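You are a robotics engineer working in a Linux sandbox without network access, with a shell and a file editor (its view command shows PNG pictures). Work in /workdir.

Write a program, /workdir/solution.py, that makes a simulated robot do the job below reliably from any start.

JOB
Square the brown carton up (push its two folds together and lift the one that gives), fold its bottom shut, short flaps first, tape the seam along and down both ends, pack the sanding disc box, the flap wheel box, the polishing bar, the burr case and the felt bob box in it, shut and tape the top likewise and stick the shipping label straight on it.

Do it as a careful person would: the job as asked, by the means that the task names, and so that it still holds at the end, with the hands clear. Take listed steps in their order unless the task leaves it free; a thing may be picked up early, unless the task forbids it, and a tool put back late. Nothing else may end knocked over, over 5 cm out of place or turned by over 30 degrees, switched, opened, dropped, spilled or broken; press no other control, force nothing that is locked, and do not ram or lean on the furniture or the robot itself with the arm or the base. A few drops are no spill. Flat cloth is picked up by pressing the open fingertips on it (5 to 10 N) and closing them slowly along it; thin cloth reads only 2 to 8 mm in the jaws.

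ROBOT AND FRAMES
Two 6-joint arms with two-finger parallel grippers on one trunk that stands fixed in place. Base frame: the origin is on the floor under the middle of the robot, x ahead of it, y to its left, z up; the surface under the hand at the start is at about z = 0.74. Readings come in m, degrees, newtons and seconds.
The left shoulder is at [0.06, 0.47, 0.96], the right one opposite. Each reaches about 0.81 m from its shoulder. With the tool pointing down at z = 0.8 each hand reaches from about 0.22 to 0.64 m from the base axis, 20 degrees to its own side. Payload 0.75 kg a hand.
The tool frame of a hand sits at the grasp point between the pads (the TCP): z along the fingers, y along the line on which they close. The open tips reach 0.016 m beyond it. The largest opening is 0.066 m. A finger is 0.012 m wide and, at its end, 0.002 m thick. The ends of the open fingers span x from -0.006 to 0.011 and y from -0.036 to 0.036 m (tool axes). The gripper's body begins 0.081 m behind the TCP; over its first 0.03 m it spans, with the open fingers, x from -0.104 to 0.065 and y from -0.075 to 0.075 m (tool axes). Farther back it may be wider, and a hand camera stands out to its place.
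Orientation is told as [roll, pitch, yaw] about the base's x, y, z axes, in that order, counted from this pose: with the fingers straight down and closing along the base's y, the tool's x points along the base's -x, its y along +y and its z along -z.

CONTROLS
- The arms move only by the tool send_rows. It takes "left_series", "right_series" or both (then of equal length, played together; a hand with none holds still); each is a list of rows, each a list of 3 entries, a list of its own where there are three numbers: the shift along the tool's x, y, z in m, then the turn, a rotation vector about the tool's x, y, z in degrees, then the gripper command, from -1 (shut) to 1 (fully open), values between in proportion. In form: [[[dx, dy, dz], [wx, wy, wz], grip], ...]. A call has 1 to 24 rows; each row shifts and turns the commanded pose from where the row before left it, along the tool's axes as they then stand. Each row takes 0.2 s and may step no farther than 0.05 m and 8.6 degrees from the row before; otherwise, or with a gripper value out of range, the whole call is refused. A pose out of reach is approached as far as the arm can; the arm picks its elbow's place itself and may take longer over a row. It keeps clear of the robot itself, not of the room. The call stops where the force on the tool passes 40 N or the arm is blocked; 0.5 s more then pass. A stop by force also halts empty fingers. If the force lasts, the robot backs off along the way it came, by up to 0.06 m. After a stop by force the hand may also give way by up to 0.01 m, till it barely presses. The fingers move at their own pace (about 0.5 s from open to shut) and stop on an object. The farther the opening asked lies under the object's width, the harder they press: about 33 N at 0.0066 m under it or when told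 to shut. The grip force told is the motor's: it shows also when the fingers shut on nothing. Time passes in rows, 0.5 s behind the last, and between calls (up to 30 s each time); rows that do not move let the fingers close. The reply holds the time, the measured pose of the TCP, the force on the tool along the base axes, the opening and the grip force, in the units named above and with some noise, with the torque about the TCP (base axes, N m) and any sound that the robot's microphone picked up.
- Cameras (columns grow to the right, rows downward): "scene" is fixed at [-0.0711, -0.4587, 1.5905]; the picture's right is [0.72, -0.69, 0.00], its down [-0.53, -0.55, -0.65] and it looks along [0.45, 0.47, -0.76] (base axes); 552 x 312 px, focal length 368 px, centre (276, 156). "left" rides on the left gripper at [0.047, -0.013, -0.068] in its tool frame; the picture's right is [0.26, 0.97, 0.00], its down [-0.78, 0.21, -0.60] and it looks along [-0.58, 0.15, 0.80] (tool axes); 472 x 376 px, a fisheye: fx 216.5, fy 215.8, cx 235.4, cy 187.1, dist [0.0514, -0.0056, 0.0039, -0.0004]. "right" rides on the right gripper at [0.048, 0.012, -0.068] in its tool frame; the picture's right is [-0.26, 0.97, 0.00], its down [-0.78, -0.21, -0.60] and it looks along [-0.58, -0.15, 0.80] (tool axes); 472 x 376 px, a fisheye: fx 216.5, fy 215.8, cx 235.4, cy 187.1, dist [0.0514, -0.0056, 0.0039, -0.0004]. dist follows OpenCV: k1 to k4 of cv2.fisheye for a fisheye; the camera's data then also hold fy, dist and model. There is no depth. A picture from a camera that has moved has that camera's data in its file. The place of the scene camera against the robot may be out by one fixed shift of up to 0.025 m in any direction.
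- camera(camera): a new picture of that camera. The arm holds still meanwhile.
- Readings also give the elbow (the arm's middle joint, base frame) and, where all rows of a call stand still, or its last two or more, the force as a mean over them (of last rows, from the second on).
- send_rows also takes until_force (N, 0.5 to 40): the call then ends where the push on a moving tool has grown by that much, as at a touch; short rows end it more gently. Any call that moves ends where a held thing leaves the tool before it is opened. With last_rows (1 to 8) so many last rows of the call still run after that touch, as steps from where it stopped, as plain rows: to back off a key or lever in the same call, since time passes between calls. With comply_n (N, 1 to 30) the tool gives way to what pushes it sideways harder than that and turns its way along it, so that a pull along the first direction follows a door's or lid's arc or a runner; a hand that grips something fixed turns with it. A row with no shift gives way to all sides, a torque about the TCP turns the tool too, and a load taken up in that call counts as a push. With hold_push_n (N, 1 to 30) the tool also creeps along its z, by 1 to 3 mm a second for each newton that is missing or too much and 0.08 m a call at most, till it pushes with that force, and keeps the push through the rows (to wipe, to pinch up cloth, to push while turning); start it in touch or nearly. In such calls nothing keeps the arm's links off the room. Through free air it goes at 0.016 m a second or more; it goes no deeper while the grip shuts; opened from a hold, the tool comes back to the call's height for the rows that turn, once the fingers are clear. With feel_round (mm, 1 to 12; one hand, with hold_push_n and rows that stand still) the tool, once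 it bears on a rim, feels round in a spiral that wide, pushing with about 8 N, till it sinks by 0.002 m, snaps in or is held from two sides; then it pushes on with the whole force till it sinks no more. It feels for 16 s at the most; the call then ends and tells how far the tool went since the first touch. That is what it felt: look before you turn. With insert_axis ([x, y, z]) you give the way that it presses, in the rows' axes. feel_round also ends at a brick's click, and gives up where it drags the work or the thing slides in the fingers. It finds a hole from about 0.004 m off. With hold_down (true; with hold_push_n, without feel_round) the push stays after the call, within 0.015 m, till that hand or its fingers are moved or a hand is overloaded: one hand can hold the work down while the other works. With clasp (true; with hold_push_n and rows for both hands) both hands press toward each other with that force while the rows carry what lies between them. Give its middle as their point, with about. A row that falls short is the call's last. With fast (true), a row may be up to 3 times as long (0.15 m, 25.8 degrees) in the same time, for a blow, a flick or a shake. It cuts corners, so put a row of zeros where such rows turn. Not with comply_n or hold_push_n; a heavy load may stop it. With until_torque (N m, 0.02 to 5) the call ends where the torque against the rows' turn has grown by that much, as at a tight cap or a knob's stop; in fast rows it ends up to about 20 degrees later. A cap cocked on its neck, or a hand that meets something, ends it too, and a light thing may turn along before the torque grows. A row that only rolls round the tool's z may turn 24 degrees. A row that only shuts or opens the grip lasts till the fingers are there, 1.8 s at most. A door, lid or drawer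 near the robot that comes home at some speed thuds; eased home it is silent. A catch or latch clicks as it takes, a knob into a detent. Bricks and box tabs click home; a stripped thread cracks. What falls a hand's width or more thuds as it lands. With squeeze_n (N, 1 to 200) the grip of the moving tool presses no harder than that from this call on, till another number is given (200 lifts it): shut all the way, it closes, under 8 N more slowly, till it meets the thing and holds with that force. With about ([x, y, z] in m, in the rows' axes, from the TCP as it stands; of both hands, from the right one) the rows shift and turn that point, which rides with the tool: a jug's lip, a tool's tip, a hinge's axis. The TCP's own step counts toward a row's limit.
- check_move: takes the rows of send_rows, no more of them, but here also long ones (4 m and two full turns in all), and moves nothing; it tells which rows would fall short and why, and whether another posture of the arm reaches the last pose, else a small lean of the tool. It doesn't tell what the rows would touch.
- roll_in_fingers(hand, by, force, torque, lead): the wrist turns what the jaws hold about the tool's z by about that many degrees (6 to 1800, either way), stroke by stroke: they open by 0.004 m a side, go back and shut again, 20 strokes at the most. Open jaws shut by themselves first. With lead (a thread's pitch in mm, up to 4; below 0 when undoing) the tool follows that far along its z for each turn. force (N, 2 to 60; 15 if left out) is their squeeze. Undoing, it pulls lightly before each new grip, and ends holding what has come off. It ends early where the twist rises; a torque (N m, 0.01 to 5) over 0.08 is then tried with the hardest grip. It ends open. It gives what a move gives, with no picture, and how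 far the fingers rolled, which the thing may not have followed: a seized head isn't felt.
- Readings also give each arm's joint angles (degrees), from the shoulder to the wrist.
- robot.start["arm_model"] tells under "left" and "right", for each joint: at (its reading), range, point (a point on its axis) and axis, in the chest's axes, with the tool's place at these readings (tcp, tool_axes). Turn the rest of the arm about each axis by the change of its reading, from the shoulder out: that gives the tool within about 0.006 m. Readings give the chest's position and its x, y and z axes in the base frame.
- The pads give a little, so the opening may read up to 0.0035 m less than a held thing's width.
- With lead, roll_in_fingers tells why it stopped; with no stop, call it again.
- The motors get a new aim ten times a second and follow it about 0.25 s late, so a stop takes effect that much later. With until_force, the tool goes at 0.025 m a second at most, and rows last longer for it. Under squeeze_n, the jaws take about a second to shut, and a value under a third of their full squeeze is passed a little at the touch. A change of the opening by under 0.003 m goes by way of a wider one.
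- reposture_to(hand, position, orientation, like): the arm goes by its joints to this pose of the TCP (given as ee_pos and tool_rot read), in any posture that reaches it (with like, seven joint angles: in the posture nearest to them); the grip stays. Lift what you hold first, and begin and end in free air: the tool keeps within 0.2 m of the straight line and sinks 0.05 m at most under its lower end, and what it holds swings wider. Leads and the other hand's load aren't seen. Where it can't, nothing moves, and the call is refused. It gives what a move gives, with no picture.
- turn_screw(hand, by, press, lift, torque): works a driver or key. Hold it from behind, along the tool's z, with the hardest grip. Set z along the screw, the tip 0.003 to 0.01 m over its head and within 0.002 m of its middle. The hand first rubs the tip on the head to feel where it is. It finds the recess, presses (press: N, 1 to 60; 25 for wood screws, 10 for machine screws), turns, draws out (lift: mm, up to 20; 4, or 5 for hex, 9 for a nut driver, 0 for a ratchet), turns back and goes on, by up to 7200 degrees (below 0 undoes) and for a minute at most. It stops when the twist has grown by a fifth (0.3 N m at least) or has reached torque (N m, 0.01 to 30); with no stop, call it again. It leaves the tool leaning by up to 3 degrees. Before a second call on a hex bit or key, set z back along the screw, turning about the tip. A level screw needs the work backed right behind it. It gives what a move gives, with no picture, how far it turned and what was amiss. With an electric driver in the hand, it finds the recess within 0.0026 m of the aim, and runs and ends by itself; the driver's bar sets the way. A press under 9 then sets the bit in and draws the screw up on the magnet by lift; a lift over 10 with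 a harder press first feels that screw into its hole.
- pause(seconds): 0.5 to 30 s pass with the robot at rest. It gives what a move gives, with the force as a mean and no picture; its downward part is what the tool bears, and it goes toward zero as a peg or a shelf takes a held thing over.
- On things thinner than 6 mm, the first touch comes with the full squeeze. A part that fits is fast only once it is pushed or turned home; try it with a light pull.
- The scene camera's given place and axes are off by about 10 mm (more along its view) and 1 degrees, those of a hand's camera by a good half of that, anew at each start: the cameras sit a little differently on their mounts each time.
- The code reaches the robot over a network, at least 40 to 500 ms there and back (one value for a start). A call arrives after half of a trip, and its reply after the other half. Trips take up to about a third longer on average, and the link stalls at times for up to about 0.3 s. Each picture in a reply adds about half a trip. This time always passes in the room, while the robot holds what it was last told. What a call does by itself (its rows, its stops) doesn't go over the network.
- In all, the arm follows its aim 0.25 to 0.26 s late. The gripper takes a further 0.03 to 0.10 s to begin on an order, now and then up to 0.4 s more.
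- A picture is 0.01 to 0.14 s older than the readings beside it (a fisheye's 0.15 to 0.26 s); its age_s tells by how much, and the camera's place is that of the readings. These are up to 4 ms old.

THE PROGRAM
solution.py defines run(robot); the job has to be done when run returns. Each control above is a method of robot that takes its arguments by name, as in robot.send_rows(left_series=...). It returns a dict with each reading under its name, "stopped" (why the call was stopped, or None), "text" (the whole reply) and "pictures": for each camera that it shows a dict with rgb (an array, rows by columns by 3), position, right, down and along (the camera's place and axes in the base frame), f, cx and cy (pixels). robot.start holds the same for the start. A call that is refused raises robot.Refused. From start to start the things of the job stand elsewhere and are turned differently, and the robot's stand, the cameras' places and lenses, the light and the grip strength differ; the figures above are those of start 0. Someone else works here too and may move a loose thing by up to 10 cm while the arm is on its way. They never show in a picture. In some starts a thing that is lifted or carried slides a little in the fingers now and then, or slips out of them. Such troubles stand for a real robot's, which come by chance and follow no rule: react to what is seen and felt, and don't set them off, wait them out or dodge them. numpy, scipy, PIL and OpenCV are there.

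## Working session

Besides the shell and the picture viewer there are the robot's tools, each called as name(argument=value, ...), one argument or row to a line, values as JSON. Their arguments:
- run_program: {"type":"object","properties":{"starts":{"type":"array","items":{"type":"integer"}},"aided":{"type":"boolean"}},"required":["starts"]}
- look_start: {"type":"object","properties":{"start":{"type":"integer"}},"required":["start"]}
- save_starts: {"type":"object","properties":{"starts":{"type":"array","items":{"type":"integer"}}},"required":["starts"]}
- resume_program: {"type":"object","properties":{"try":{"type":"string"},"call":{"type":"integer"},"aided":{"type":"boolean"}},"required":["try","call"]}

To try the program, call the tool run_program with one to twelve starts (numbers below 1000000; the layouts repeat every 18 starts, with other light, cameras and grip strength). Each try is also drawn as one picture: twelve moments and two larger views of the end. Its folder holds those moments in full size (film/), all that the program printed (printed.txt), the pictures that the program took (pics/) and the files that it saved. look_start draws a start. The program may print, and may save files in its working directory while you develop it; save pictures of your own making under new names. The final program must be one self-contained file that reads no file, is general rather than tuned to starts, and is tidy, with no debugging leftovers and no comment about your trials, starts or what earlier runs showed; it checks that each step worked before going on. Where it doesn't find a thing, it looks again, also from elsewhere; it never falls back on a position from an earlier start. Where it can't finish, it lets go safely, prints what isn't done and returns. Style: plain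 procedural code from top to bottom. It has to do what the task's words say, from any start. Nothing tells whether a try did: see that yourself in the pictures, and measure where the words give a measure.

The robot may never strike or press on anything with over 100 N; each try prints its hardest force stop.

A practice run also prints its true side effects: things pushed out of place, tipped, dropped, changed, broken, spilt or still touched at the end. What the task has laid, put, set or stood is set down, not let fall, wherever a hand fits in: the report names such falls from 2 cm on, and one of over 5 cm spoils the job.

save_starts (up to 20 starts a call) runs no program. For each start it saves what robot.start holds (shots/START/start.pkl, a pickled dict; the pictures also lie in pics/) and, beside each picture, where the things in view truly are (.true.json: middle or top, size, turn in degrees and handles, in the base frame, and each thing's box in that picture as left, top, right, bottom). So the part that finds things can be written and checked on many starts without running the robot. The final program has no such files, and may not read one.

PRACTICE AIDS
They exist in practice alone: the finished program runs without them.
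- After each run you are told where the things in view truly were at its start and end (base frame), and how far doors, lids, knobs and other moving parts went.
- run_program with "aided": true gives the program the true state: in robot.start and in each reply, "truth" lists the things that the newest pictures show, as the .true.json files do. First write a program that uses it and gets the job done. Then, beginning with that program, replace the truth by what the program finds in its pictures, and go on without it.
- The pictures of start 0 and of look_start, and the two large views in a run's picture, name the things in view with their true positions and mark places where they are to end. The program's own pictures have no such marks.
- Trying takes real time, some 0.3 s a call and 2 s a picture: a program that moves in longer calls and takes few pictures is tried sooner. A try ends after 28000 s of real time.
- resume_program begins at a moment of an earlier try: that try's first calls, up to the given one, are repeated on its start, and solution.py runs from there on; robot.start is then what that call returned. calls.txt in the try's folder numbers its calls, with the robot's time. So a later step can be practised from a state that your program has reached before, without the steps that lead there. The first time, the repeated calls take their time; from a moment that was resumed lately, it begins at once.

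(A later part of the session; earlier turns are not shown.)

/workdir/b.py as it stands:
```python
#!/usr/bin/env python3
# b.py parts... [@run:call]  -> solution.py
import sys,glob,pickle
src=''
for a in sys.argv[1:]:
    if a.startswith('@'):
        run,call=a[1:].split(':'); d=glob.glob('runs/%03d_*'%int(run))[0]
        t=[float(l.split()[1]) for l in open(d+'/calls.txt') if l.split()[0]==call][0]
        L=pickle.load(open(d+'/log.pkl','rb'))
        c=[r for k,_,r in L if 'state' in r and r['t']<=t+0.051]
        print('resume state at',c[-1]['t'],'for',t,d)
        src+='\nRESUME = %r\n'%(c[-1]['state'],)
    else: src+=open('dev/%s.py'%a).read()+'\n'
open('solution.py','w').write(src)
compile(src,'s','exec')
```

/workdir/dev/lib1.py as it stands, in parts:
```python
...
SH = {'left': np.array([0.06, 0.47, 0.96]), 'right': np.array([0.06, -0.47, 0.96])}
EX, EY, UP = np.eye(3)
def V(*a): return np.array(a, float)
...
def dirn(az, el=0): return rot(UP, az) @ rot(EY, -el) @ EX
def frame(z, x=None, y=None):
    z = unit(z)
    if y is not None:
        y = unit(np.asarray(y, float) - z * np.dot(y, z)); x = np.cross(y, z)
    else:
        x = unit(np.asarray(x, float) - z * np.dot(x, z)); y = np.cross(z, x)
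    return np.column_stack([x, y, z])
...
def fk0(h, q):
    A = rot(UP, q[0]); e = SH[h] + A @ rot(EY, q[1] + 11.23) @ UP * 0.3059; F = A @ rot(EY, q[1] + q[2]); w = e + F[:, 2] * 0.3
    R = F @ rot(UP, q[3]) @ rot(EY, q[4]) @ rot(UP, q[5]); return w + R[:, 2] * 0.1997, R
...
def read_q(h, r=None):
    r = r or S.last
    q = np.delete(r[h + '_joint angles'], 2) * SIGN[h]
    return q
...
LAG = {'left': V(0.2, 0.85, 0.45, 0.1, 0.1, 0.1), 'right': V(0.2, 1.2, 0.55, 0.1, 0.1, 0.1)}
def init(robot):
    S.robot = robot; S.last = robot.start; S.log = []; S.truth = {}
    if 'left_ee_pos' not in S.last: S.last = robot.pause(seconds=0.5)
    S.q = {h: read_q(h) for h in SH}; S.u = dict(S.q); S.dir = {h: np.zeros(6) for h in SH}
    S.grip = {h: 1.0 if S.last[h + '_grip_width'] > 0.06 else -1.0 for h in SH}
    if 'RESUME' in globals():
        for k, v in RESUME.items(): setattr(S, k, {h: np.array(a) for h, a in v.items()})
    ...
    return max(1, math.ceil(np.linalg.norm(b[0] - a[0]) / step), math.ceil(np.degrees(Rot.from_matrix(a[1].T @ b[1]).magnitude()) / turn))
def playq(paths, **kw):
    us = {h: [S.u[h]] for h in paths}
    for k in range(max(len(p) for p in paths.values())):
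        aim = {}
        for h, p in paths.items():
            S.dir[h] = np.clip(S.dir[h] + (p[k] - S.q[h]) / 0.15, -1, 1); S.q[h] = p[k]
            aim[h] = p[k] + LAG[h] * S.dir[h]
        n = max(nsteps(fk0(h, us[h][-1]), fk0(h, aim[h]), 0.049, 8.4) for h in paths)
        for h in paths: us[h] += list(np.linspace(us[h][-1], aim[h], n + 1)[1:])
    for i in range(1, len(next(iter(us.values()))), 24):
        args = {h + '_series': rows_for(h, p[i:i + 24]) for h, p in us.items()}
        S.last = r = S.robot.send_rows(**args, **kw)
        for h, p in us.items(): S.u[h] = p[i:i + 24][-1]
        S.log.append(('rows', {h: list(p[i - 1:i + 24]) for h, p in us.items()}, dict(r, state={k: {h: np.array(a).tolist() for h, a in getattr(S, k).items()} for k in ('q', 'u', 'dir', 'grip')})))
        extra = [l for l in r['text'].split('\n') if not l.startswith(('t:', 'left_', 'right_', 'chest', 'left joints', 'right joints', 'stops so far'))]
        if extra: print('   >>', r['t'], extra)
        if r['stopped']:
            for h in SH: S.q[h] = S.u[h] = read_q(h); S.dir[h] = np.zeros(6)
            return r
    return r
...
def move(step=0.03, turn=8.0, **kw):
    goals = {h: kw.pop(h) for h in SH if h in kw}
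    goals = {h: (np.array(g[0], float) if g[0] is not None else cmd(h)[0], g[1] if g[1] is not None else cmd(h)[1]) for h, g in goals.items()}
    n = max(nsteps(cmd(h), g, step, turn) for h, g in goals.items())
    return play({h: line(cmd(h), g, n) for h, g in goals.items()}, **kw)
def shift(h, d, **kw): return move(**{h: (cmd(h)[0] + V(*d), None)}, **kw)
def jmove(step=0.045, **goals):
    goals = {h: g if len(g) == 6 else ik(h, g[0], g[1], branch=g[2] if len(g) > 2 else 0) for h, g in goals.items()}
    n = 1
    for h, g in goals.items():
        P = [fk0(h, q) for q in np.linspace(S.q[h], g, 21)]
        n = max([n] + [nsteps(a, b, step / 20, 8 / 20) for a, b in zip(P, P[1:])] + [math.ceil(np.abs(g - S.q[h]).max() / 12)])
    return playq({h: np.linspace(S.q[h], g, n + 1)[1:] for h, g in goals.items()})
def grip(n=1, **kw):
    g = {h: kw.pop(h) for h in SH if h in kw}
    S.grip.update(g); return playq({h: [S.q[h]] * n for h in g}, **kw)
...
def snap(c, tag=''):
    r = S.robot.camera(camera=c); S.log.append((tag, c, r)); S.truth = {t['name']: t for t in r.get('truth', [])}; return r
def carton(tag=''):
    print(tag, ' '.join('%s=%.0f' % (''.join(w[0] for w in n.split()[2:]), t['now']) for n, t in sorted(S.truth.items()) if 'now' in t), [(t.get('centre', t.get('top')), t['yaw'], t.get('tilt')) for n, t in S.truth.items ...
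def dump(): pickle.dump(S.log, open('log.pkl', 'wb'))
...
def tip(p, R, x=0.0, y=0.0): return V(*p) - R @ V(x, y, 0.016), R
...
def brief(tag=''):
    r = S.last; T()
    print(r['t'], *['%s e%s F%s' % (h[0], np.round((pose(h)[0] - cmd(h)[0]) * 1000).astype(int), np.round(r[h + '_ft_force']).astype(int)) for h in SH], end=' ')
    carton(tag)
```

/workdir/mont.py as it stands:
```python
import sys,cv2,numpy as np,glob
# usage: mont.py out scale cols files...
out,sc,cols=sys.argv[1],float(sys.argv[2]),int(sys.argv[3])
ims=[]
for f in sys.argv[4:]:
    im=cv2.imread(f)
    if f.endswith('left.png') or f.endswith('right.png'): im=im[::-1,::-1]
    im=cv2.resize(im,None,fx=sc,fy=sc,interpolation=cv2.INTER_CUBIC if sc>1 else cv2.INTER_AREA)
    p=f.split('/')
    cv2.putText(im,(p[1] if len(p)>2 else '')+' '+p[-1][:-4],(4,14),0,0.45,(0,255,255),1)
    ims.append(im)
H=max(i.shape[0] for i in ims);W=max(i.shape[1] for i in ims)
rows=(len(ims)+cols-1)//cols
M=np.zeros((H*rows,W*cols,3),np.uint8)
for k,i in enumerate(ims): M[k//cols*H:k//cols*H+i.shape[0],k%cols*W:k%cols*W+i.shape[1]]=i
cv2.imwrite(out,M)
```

View /workdir/view/a.png

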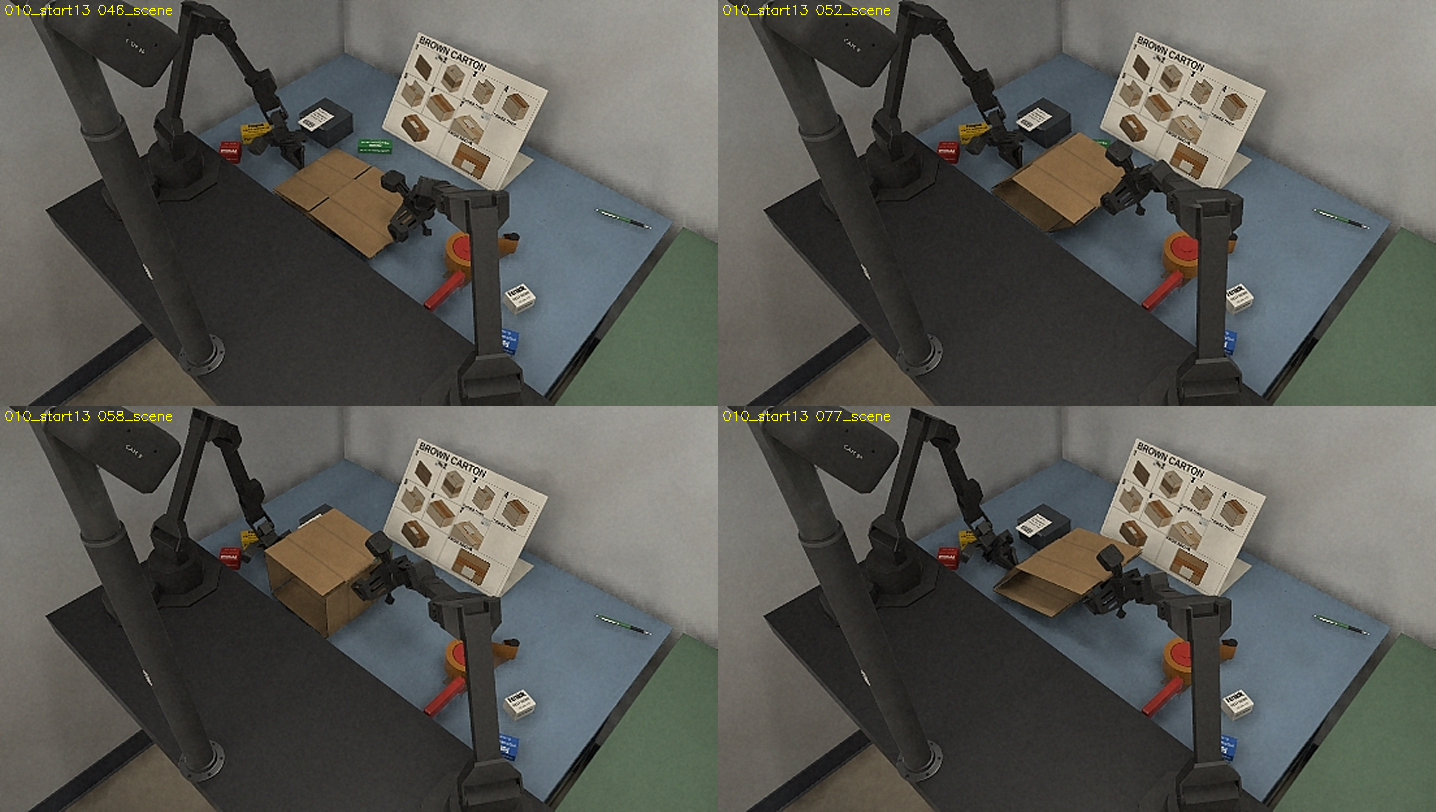

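```bash
cd /workdir; ls runs/003*/pics runs/004*/pics | grep png | tr '\n' ' '; python3 mont.py view/a.png 0.6 6 $(ls runs/003*/pics/*.png | grep -v /000_) $(ls runs/004*/pics/*right.png | grep -v /000_)
```

```text
000_left.png 000_right.png 000_scene.png 006_scene.png 008_right.png 011_right.png 013_right.png 015_right.png 018_right.png 020_right.png 022_right.png 025_right.png 027_right.png 030_right.png 032_right.png 033_scene.png 000_left.png 000_right.png 000_scene.png 006_right.png 011_right.png 016_right.png 021_right.png 026_right.png 031_right.png 036_right.png 043_left.png 048_left.png 053_left.png 060_right.png 062_right.png 065_right.png 068_right.png 071_right.png 073_right.png 075_right.png 078_right.png 080_right.png 083_right.png 085_right.png 087_right.png 090_right.png 092_right.png 095_right.png 097_right.png 100_right.png 102_right.png 105_right.png 107_right.png 110_right.png 112_right.png 115_right.png 117_right.png 123_left.png 126_left.png 128_left.png 130_left.png 132_left.png 135_left.png 137_left.png 139_left.png 142_left.png 144_left.png 146_left.png 148_left.png 151_left.png 153_left.png 156_left.png 158_left.png 160_left.png 162_left.png 165_left.png 167_left.png 169_left.png 171_left.png 174_left.png 176_left.png 
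```

View /workdir/view/a.png

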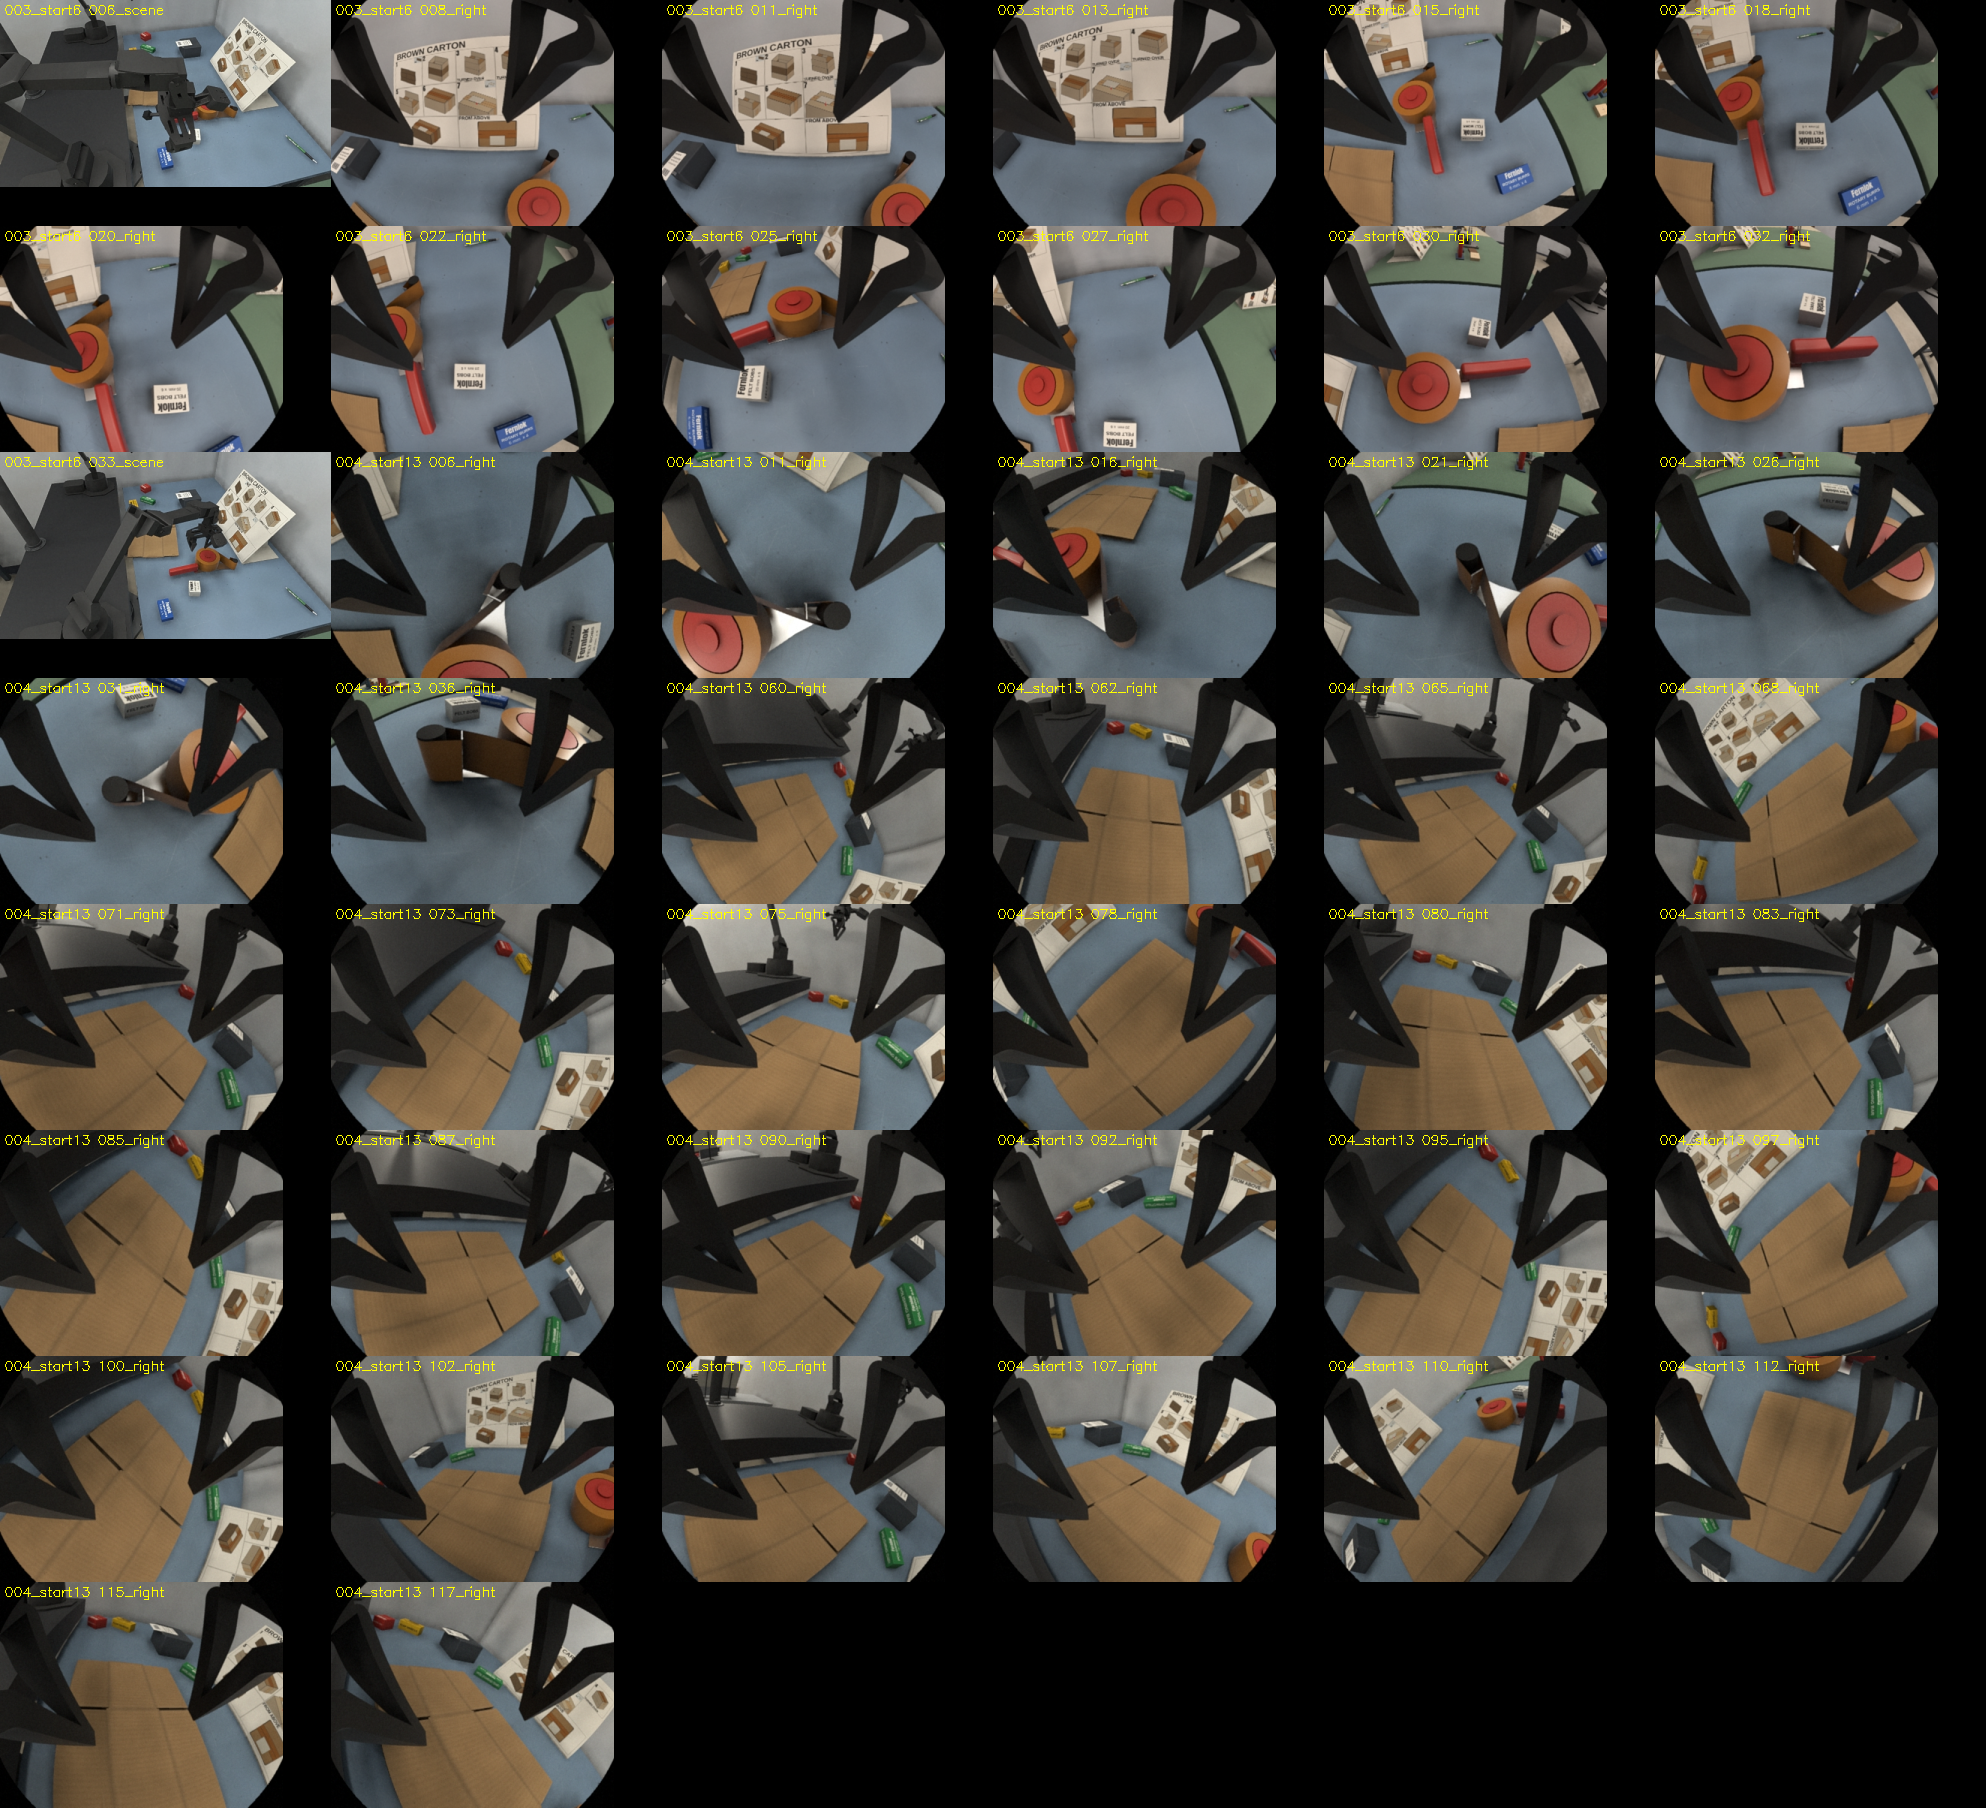

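```bash
cd /workdir && python3 - <<'EOF'
import cv2,numpy as np
def c(f,x,y,w,h,s=3):
    im=cv2.imread(f)[::-1,::-1][y:y+h,x:x+w]
    im=(255*(im/255.)**0.55).astype(np.uint8)
    return cv2.resize(im,(660,480),interpolation=cv2.INTER_CUBIC)
P='runs/004_start13/pics/'
a=[c(P+'011_right.png',120,190,220,160),c(P+'026_right.png',130,70,220,160),c(P+'031_right.png',140,110,220,160),c('runs/003_start6/pics/025_right.png',50,70,286,208)]
cv2.imwrite('view/a.png',np.vstack([np.hstack(a[:2]),np.hstack(a[2:])]))
EOF
```

```text
(no output)
```

View /workdir/view/a.png

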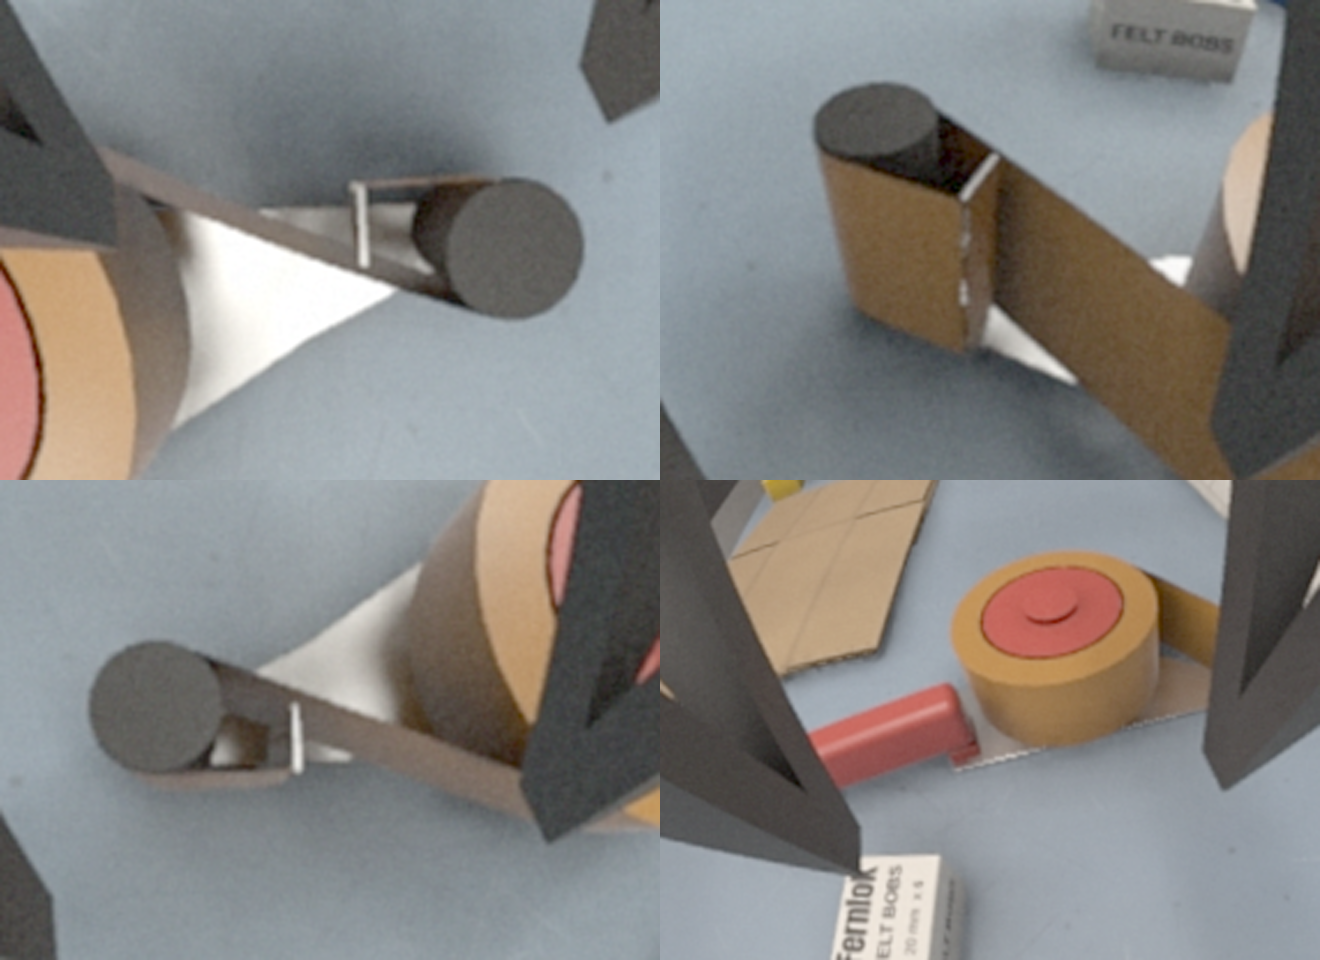

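```bash
cd /workdir && cat dev/vis0.py && cat > dev/map.py <<'EOF'
import json,pickle,numpy as np,cv2,sys
sys.path.insert(0,'dev')
ims=[]
S=400
for s in range(18):
    st=pickle.load(open(f'shots/{s}/start.pkl','rb'))
    c=st['pictures']['scene']
    ys=0.7-np.arange(500)/S; xs=0.95-np.arange(330)/S
    X,Y=np.meshgrid(xs,ys,indexing='ij')
    P=np.stack([X,Y,X*0+0.74],-1)-np.array(c['position'])
    d=P@np.array(c['along'])
    u=c['cx']+c['f']*(P@np.array(c['right']))/d; v=c['cy']+c['f']*(P@np.array(c['down']))/d
    im=cv2.remap(np.ascontiguousarray(c['rgb'][...,::-1]),u.astype('f4'),v.astype('f4'),cv2.INTER_LINEAR)
    T={}
    for k in('scene','left','right'):
        try:
            for t in json.load(open(f'shots/{s}/pics/000_{k}.true.json'))['things']: T[t['name']]=t
        except Exception: pass
    px=lambda p:(int((0.7-p[1])*S),int((0.95-p[0])*S))
    for n,t in T.items():
        if 'size' in t and 'centre' in t:
            a=np.radians(t['yaw']);ex=np.array([np.cos(a),np.sin(a)]);ey=np.array([-ex[1],ex[0]]);c0=np.array(t['centre'][:2]);sx,sy=t['size'][:2]
            if n=='brown carton': c0=c0+ex*0.075;sx,sy=0.37,0.248
            cv2.polylines(im,[np.array([px(c0+ex*i*sx/2+ey*j*sy/2) for i,j in((1,1),(1,-1),(-1,-1),(-1,1))])],True,(0,255,255),1)
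    for x in(0.2,0.4,0.6,0.8):
        for y in(-0.4,-0.2,0,0.2,0.4,0.6): cv2.drawMarker(im,px((x,y)),(255,255,255) if (x,y)!=(0.4,0) else (0,0,255),0,6)
    cv2.putText(im,str(s),(4,16),0,0.6,(0,255,0),2)
    ims.append(im)
cv2.imwrite('view/a.png',np.vstack([np.hstack(ims[i:i+3]) for i in range(0,18,3)]))
EOF
python3 dev/map.py
```

```text
import sys; sys.path.insert(0,'/workdir/dev')
from lib0 import *
def cam_of(pic):
    R=np.column_stack([pic['right'],pic['down'],pic['along']]); u,_,vt=np.linalg.svd(R)
    return np.array(pic['position']),u@vt
def proj(pic,P,cam=None):
    c,R=cam if cam is not None else cam_of(pic)
    X=(np.asarray(P,float)-c)@R
    if 'dist' not in pic: return np.stack([X[...,0]/X[...,2]*pic['f']+pic['cx'],X[...,1]/X[...,2]*pic['f']+pic['cy']],-1)
    r=np.hypot(X[...,0],X[...,1])+1e-12; t=np.arctan2(r,X[...,2]); k=pic['dist']
    d=t*(1+k[0]*t**2+k[1]*t**4+k[2]*t**6+k[3]*t**8)/r
    return np.stack([X[...,0]*d*pic['f']+pic['cx'],X[...,1]*d*pic['fy']+pic['cy']],-1)
def rays(pic,uv,cam=None):
    c,R=cam if cam is not None else cam_of(pic)
    uv=np.asarray(uv,float)
    x=(uv[...,0]-pic['cx'])/pic['f']; y=(uv[...,1]-pic['cy'])/pic.get('fy',pic['f'])
    if 'dist' not in pic:
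        d=np.stack([x,y,np.ones_like(x)],-1); d/=np.linalg.norm(d,axis=-1,keepdims=True); return d@R.T
    td=np.hypot(x,y)+1e-12; t=td.copy(); k=pic['dist']
    for _ in range(12): t=td/(1+k[0]*t**2+k[1]*t**4+k[2]*t**6+k[3]*t**8)
    return np.stack([x/td*np.sin(t),y/td*np.sin(t),np.cos(t)],-1)@R.T
def seg(a,b,n=30): return np.linspace(a,b,n)
```

View /workdir/view/a.png

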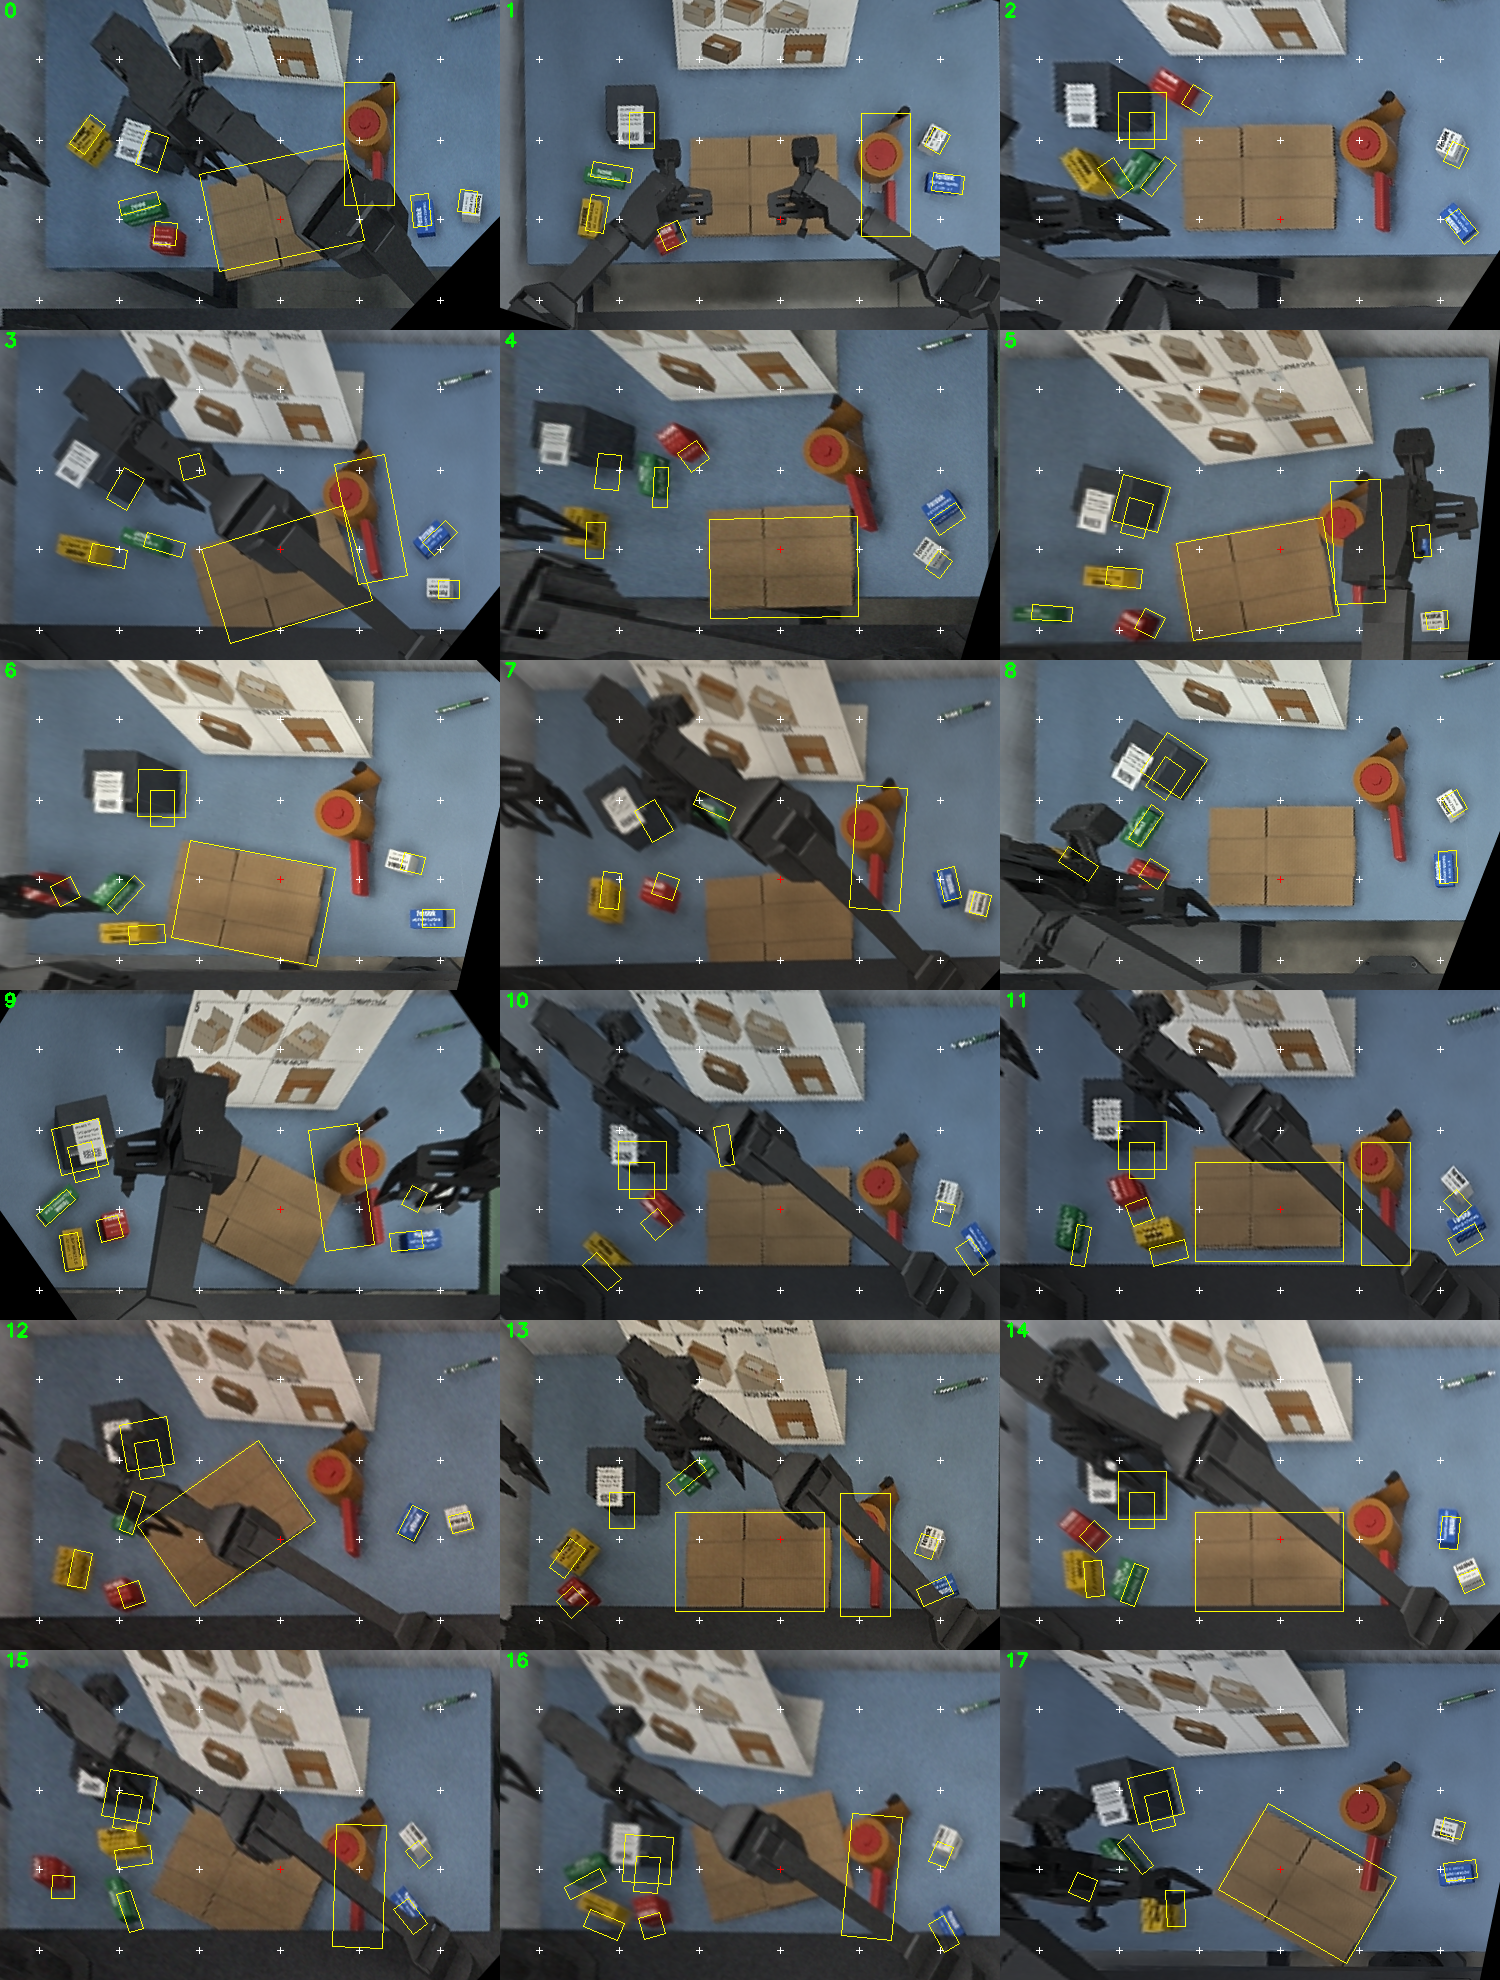

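```bash
cd /workdir && cat > dev/a7.py <<'EOF'
import sys,os; sys.path.insert(0,'dev'); os.chdir('/tmp')
sys.path.insert(0,'/workdir/dev')
from lib1 import *
import glob,builtins
print=builtins.print
def jac(h,q):
    p,R=fk0(h,q);J=np.zeros((6,6))
    for i in range(6):
        d=np.zeros(6);d[i]=0.01;n,N=fk0(h,q+d)
        J[:3,i]=(n-p)/math.radians(.01);J[3:,i]=Rot.from_matrix(N@R.T).as_rotvec()/math.radians(.01)
    return J
for h in SH:
    E=[];TT=[]
    for f in ['009','010']:
        for k,us,r in pickle.load(open(glob.glob(f'/workdir/runs/{f}*/log.pkl')[0],'rb')):
            if 'state' not in r or r['stopped']: continue
            q=read_q(h,r);u=np.array(r['state']['u'][h])
            E.append(np.radians(q-u));TT.append(jac(h,q).T@np.r_[r[h+'_ft_force'],r[h+'_ft_torque']])
    E=np.array(E);TT=np.array(TT)
    for i in range(6):
        a=np.polyfit(E[:,i],TT[:,i],1);res=TT[:,i]-np.polyval(a,E[:,i])
        print(h,i,'k',a.round(2),'res',res.std().round(3),'range deg',np.degrees([E[:,i].min(),E[:,i].max()]).round(2),'tau',TT[:,i].min().round(2),TT[:,i].max().round(2))
EOF
python3 dev/a7.py; python3 - <<'EOF'
import json,glob
print(sorted({(t['name'][13:],t['now']) for f in glob.glob('/workdir/shots/*/pics/*.true.json') for t in json.load(open(f))['things'] if 'now' in t and 'wall' in t['name']}))
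EOF
```

```text
left 0 k [202.61   0.12] res 0.377 range deg [-0.2  0.9] tau -0.5 3.94
left 1 k [184.27   0.47] res 0.999 range deg [-1.84 -0.4 ] tau -6.26 0.11
left 2 k [135.95   0.63] res 0.382 range deg [-0.61  0.64] tau -0.6 2.4
left 3 k [-1.81  0.32] res 0.212 range deg [-0.49  0.87] tau -0.12 0.77
left 4 k [128.82  -0.34] res 0.425 range deg [-0.14  0.57] tau -1.34 1.06
left 5 k [29.6   0.28] res 0.092 range deg [-2.51  0.15] tau -0.91 0.06
right 0 k [137.54  -0.35] res 0.739 range deg [-1.95  0.54] tau -5.8 0.44
right 1 k [103.18  -0.92] res 1.752 range deg [-5.04  2.61] tau -16.17 4.82
right 2 k [219.95   0.67] res 1.3 range deg [-1.1   1.14] tau -5.14 6.79
right 3 k [44.36 -0.28] res 0.526 range deg [-1.99  1.2 ] tau -2.16 0.85
right 4 k [87.13  0.21] res 0.827 range deg [-0.72  1.45] tau -0.95 2.89
right 5 k [ 5.31 -0.02] res 0.093 range deg [-2.14  1.36] tau -0.32 0.23
[('back wall', 178.0), ('left wall', 2.0), ('right wall', 2.0)]
```

```bash
cd /workdir && python3 - <<'EOF'
s=open('dev/lib1.py').read()
s=s.replace('''def playq(paths, **kw):
    us = {h: [S.u[h]] for h in paths}''','''STIFF = V(160, 140, 180, 45, 100, 15)
def lean(h, q, F):
    if not F.any(): return np.zeros(6)
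    J = np.array([fk0(h, q + d)[0] - fk0(h, q)[0] for d in np.eye(6) * 0.01]) / math.radians(0.01)
    return np.degrees(J @ F / STIFF)
def playq(paths, push={}, **kw):
    us = {h: [S.u[h]] for h in paths}
    F0 = dict(S.push); S.push.update({h: V(*f) for h, f in push.items()})''')
s=s.replace("aim[h] = p[k] + LAG[h] * S.dir[h]","aim[h] = p[k] + LAG[h] * S.dir[h] + lean(h, p[k], F0[h] + (S.push[h] - F0[h]) * (k + 1) / len(p))")
s=s.replace("    if 'RESUME' in globals():","    S.push = {h: np.zeros(3) for h in SH}\n    if 'RESUME' in globals():")
s=s.replace("('q', 'u', 'dir', 'grip')","('q', 'u', 'dir', 'grip', 'push')")
s=s.replace("S.dir[h] = np.zeros(6)\n            return r","S.dir[h] = np.zeros(6); S.push[h] = np.zeros(3)\n            return r")
s=s.replace("if 'now' in t), [","if 'now' in t and abs(t['now']) > 1.5 and n[13:] not in ('back wall',)), [")
open('dev/lib1.py','w').write(s)
EOF
cat > dev/e6.py <<'EOF'
def main():
    c = {t['name']: t for t in S.robot.start['truth']}['brown carton']
    u = dirn(c['yaw']); v = np.cross(UP, u); o = V(*c['centre'][:2], 0.742) - 0.11 * u
    def L(a, z, t): R = frame(u * math.sin(math.radians(t)) - UP * math.cos(math.radians(t)), x=v); return tip(o + a * u + z * UP, R)
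    def Rr(a, z, t, finger=1):
        R = frame(-u * math.sin(math.radians(t)) - UP * math.cos(math.radians(t)), x=-v); return tip(o + a * u + z * UP, R, 0, -0.033 * finger)
    S.grip['left'] = -1
    jmove(left=L(-0.012, 0.09, 28), right=Rr(0.382, 0.09, 15))
    move(left=L(-0.012, 0.012, 28), right=Rr(0.382, 0.012, 15))
    move(left=L(-0.012, 0.0, 28), right=Rr(0.382, 0.003, 15), step=0.003); brief()
    move(right=Rr(0.358, 0.003, 15), step=0.004); brief()
    move(left=L(-0.012, 0.0, 28), right=Rr(0.356, 0.003, 15), step=0.0005, push={'left': 14 * u, 'right': -14 * u}); brief()
    def arc(a, r=0.15): return 0.22 + r * math.cos(math.radians(a)), r * math.sin(math.radians(a))
    for a, f, t in [(4, 14, 15), (7, 14, 15), (12, 10, 15), (20, 6, 15), (35, 3, 15), (60, 2, 15)]:
        x, z = arc(a)
        move(left=L(-0.012, 0.0, 28), right=Rr(x - 0.012, z - 0.002, t), step=0.002 + a / 5000, push={'left': f * u, 'right': -f * u}); brief(a)
    snap('scene'); snap('right')
    if T()['brown carton back wall']['now'] > 160: return
    move(left=L(-0.012, 0.006, 34), step=0.003); brief()
    s = 0.10
    for a, tl, dz in [(65, 38, 0.003), (85, 46, 0.006), (98, 50, 0.01)]:
        x, z = arc(a)
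        move(left=L(s, 0.008, tl), right=Rr(x + s, z - dz, 15), step=0.012); brief(a)
    move(right=Rr(x + s, z - 0.016, 10), step=0.003); brief()
    snap('scene')
    move(left=L(s - 0.09, 0.04, 50)); brief()
    move(left=L(-0.12, 0.14, 40)); brief()
    x0 = x + s - 0.065 - arc(98)[0]
    for a in [110, 120, 110, 98, 110, 130, 120, 110, 98, 120, 140, 130, 120, 110, 98]:
        x, z = arc(a)
        move(right=Rr(x + x0, z - 0.003, 0, -1), step=0.012, push={'right': 0 * u}); brief(a)
        if a == 140: snap('scene')
    shift('right', [0, 0, 0.03], step=0.005); brief()
    S.last = S.robot.pause(seconds=3); brief()
    snap('scene')
EOF
./b.py lib1 e6
```

```text
(no output)
```

run_program(
  starts=[13],
  aided=true,
)

```text
start 13: the program ran to its end; ended at 38 s after 22 calls; force stops 0; side effects: to carton back is still touched; picture: runs/011_start13/film.png
truly, at the start (base frame, m): brown carton middle [0.345, 0.15, 0.742], turned -90.0 degrees; sanding disc box middle [0.244, 0.519, 0.759], turned 133.0 degrees; brown carton inside top [0.303, 0.15, 0.818], turned -90.0 degrees; flap wheel box middle [0.354, 0.532, 0.758], turned -36.0 degrees; polishing bar middle [0.556, 0.234, 0.753], turned 130.0 degrees; burr case middle [0.271, -0.387, 0.751], turned 114.0 degrees; felt bob box middle [0.384, -0.366, 0.757], turned -19.0 degrees; shipping label middle [0.473, 0.395, 0.815], turned -90.0 degrees; brown carton back wall middle [0.345, 0.0, 0.751], turned to 178.0 degrees (shut 90.0, open 0.0); brown carton back top flap middle [0.431, 0.0, 0.751], turned to 0.0 degrees (shut 90.0, open 0.0); brown carton back bottom flap middle [0.259, 0.0, 0.751], turned to 0.0 degrees (shut 90.0, open 0.0); brown carton front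 top flap middle [0.431, 0.15, 0.742], turned to 0.0 degrees (shut 90.0, open 0.0); brown carton left wall middle [0.345, 0.185, 0.748], turned to 2.0 degrees (shut 90.0, open 0.0); brown carton front bottom flap middle [0.259, 0.15, 0.742], turned to 0.0 degrees (shut 90.0, open 0.0); brown carton left top flap middle [0.428, 0.185, 0.748], turned to 0.0 degrees (shut 90.0, open 0.0); red tape gun middle [0.363, -0.215, 0.769], turned 0.0 degrees
truly, at the end (base frame, m): brown carton middle [0.348, 0.05, 0.742], turned -90.0 degrees; sanding disc box middle [0.244, 0.519, 0.759], turned 133.0 degrees; brown carton inside top [0.305, 0.051, 0.818], turned -90.0 degrees; flap wheel box middle [0.354, 0.532, 0.758], turned -36.0 degrees; polishing bar middle [0.556, 0.234, 0.753], turned 130.0 degrees; burr case middle [0.271, -0.387, 0.751], turned 114.0 degrees; felt bob box middle [0.384, -0.366, 0.757], turned -19.0 degrees; shipping label middle [0.473, 0.395, 0.815], turned -90.0 degrees; brown carton back wall middle [0.348, 0.103, 0.886], turned to 69.6 degrees (shut 90.0, open 0.0); brown carton right wall middle [0.347, -0.035, 0.815], turned to 110.4 degrees (shut 90.0, open 0.0); brown carton back bottom flap middle [0.261, 0.103, 0.886], turned to 0.0 degrees (shut 90.0, open 0.0); brown carton back top flap middle [0.434, 0.102, 0.886], turned to 0.0 degrees (shut 90.0, open 0.0); brown carton right bottom flap middle [0.265, -0.035, 0.814], turned to -0.0 degrees (shut 90.0, open 0.0); brown carton right top flap middle [0.429, -0.036, 0.814], turned to -0.0 degrees (shut 90.0, open 0.0); brown carton front bottom flap middle [0.261, 0.051, 0.742], turned to 0.1 degrees (shut 90.0, open 0.0); brown carton left wall middle [0.348, 0.188, 0.813], turned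 to 110.4 degrees (shut 90.0, open 0.0)
truly, parts that move: brown carton back wall turns from 90 (shut) to 0 (open) degrees: 178 at the start, 69.6 to 178 on the way, 69.6 at the end; brown carton back top flap turns from 90 (shut) to 0 (open) degrees: 0 at the start, 0 to 0 on the way, 0 at the end; brown carton back bottom flap turns from 90 (shut) to 0 (open) degrees: 0 at the start, 0 to 0 on the way, 0 at the end; brown carton front top flap turns from 90 (shut) to 0 (open) degrees: 0 at the start, 0 to 0 on the way, 0 at the end; brown carton left wall turns from 90 (shut) to 0 (open) degrees: 2 at the start, 2 to 110.4 on the way, 110.4 at the end; brown carton front bottom flap turns from 90 (shut) to 0 (open) degrees: 0 at the start, 0 to 0.1 on the way, 0.1 at the end; brown carton left top flap turns from 90 (shut) to 0 (open) degrees: 0 at the start, 0 to 0 on the way, 0 at the end; brown carton left bottom flap turns from 90 (shut) to 0 (open) degrees: 0 at the start, 0 to 0 on the way, 0 at the end
```

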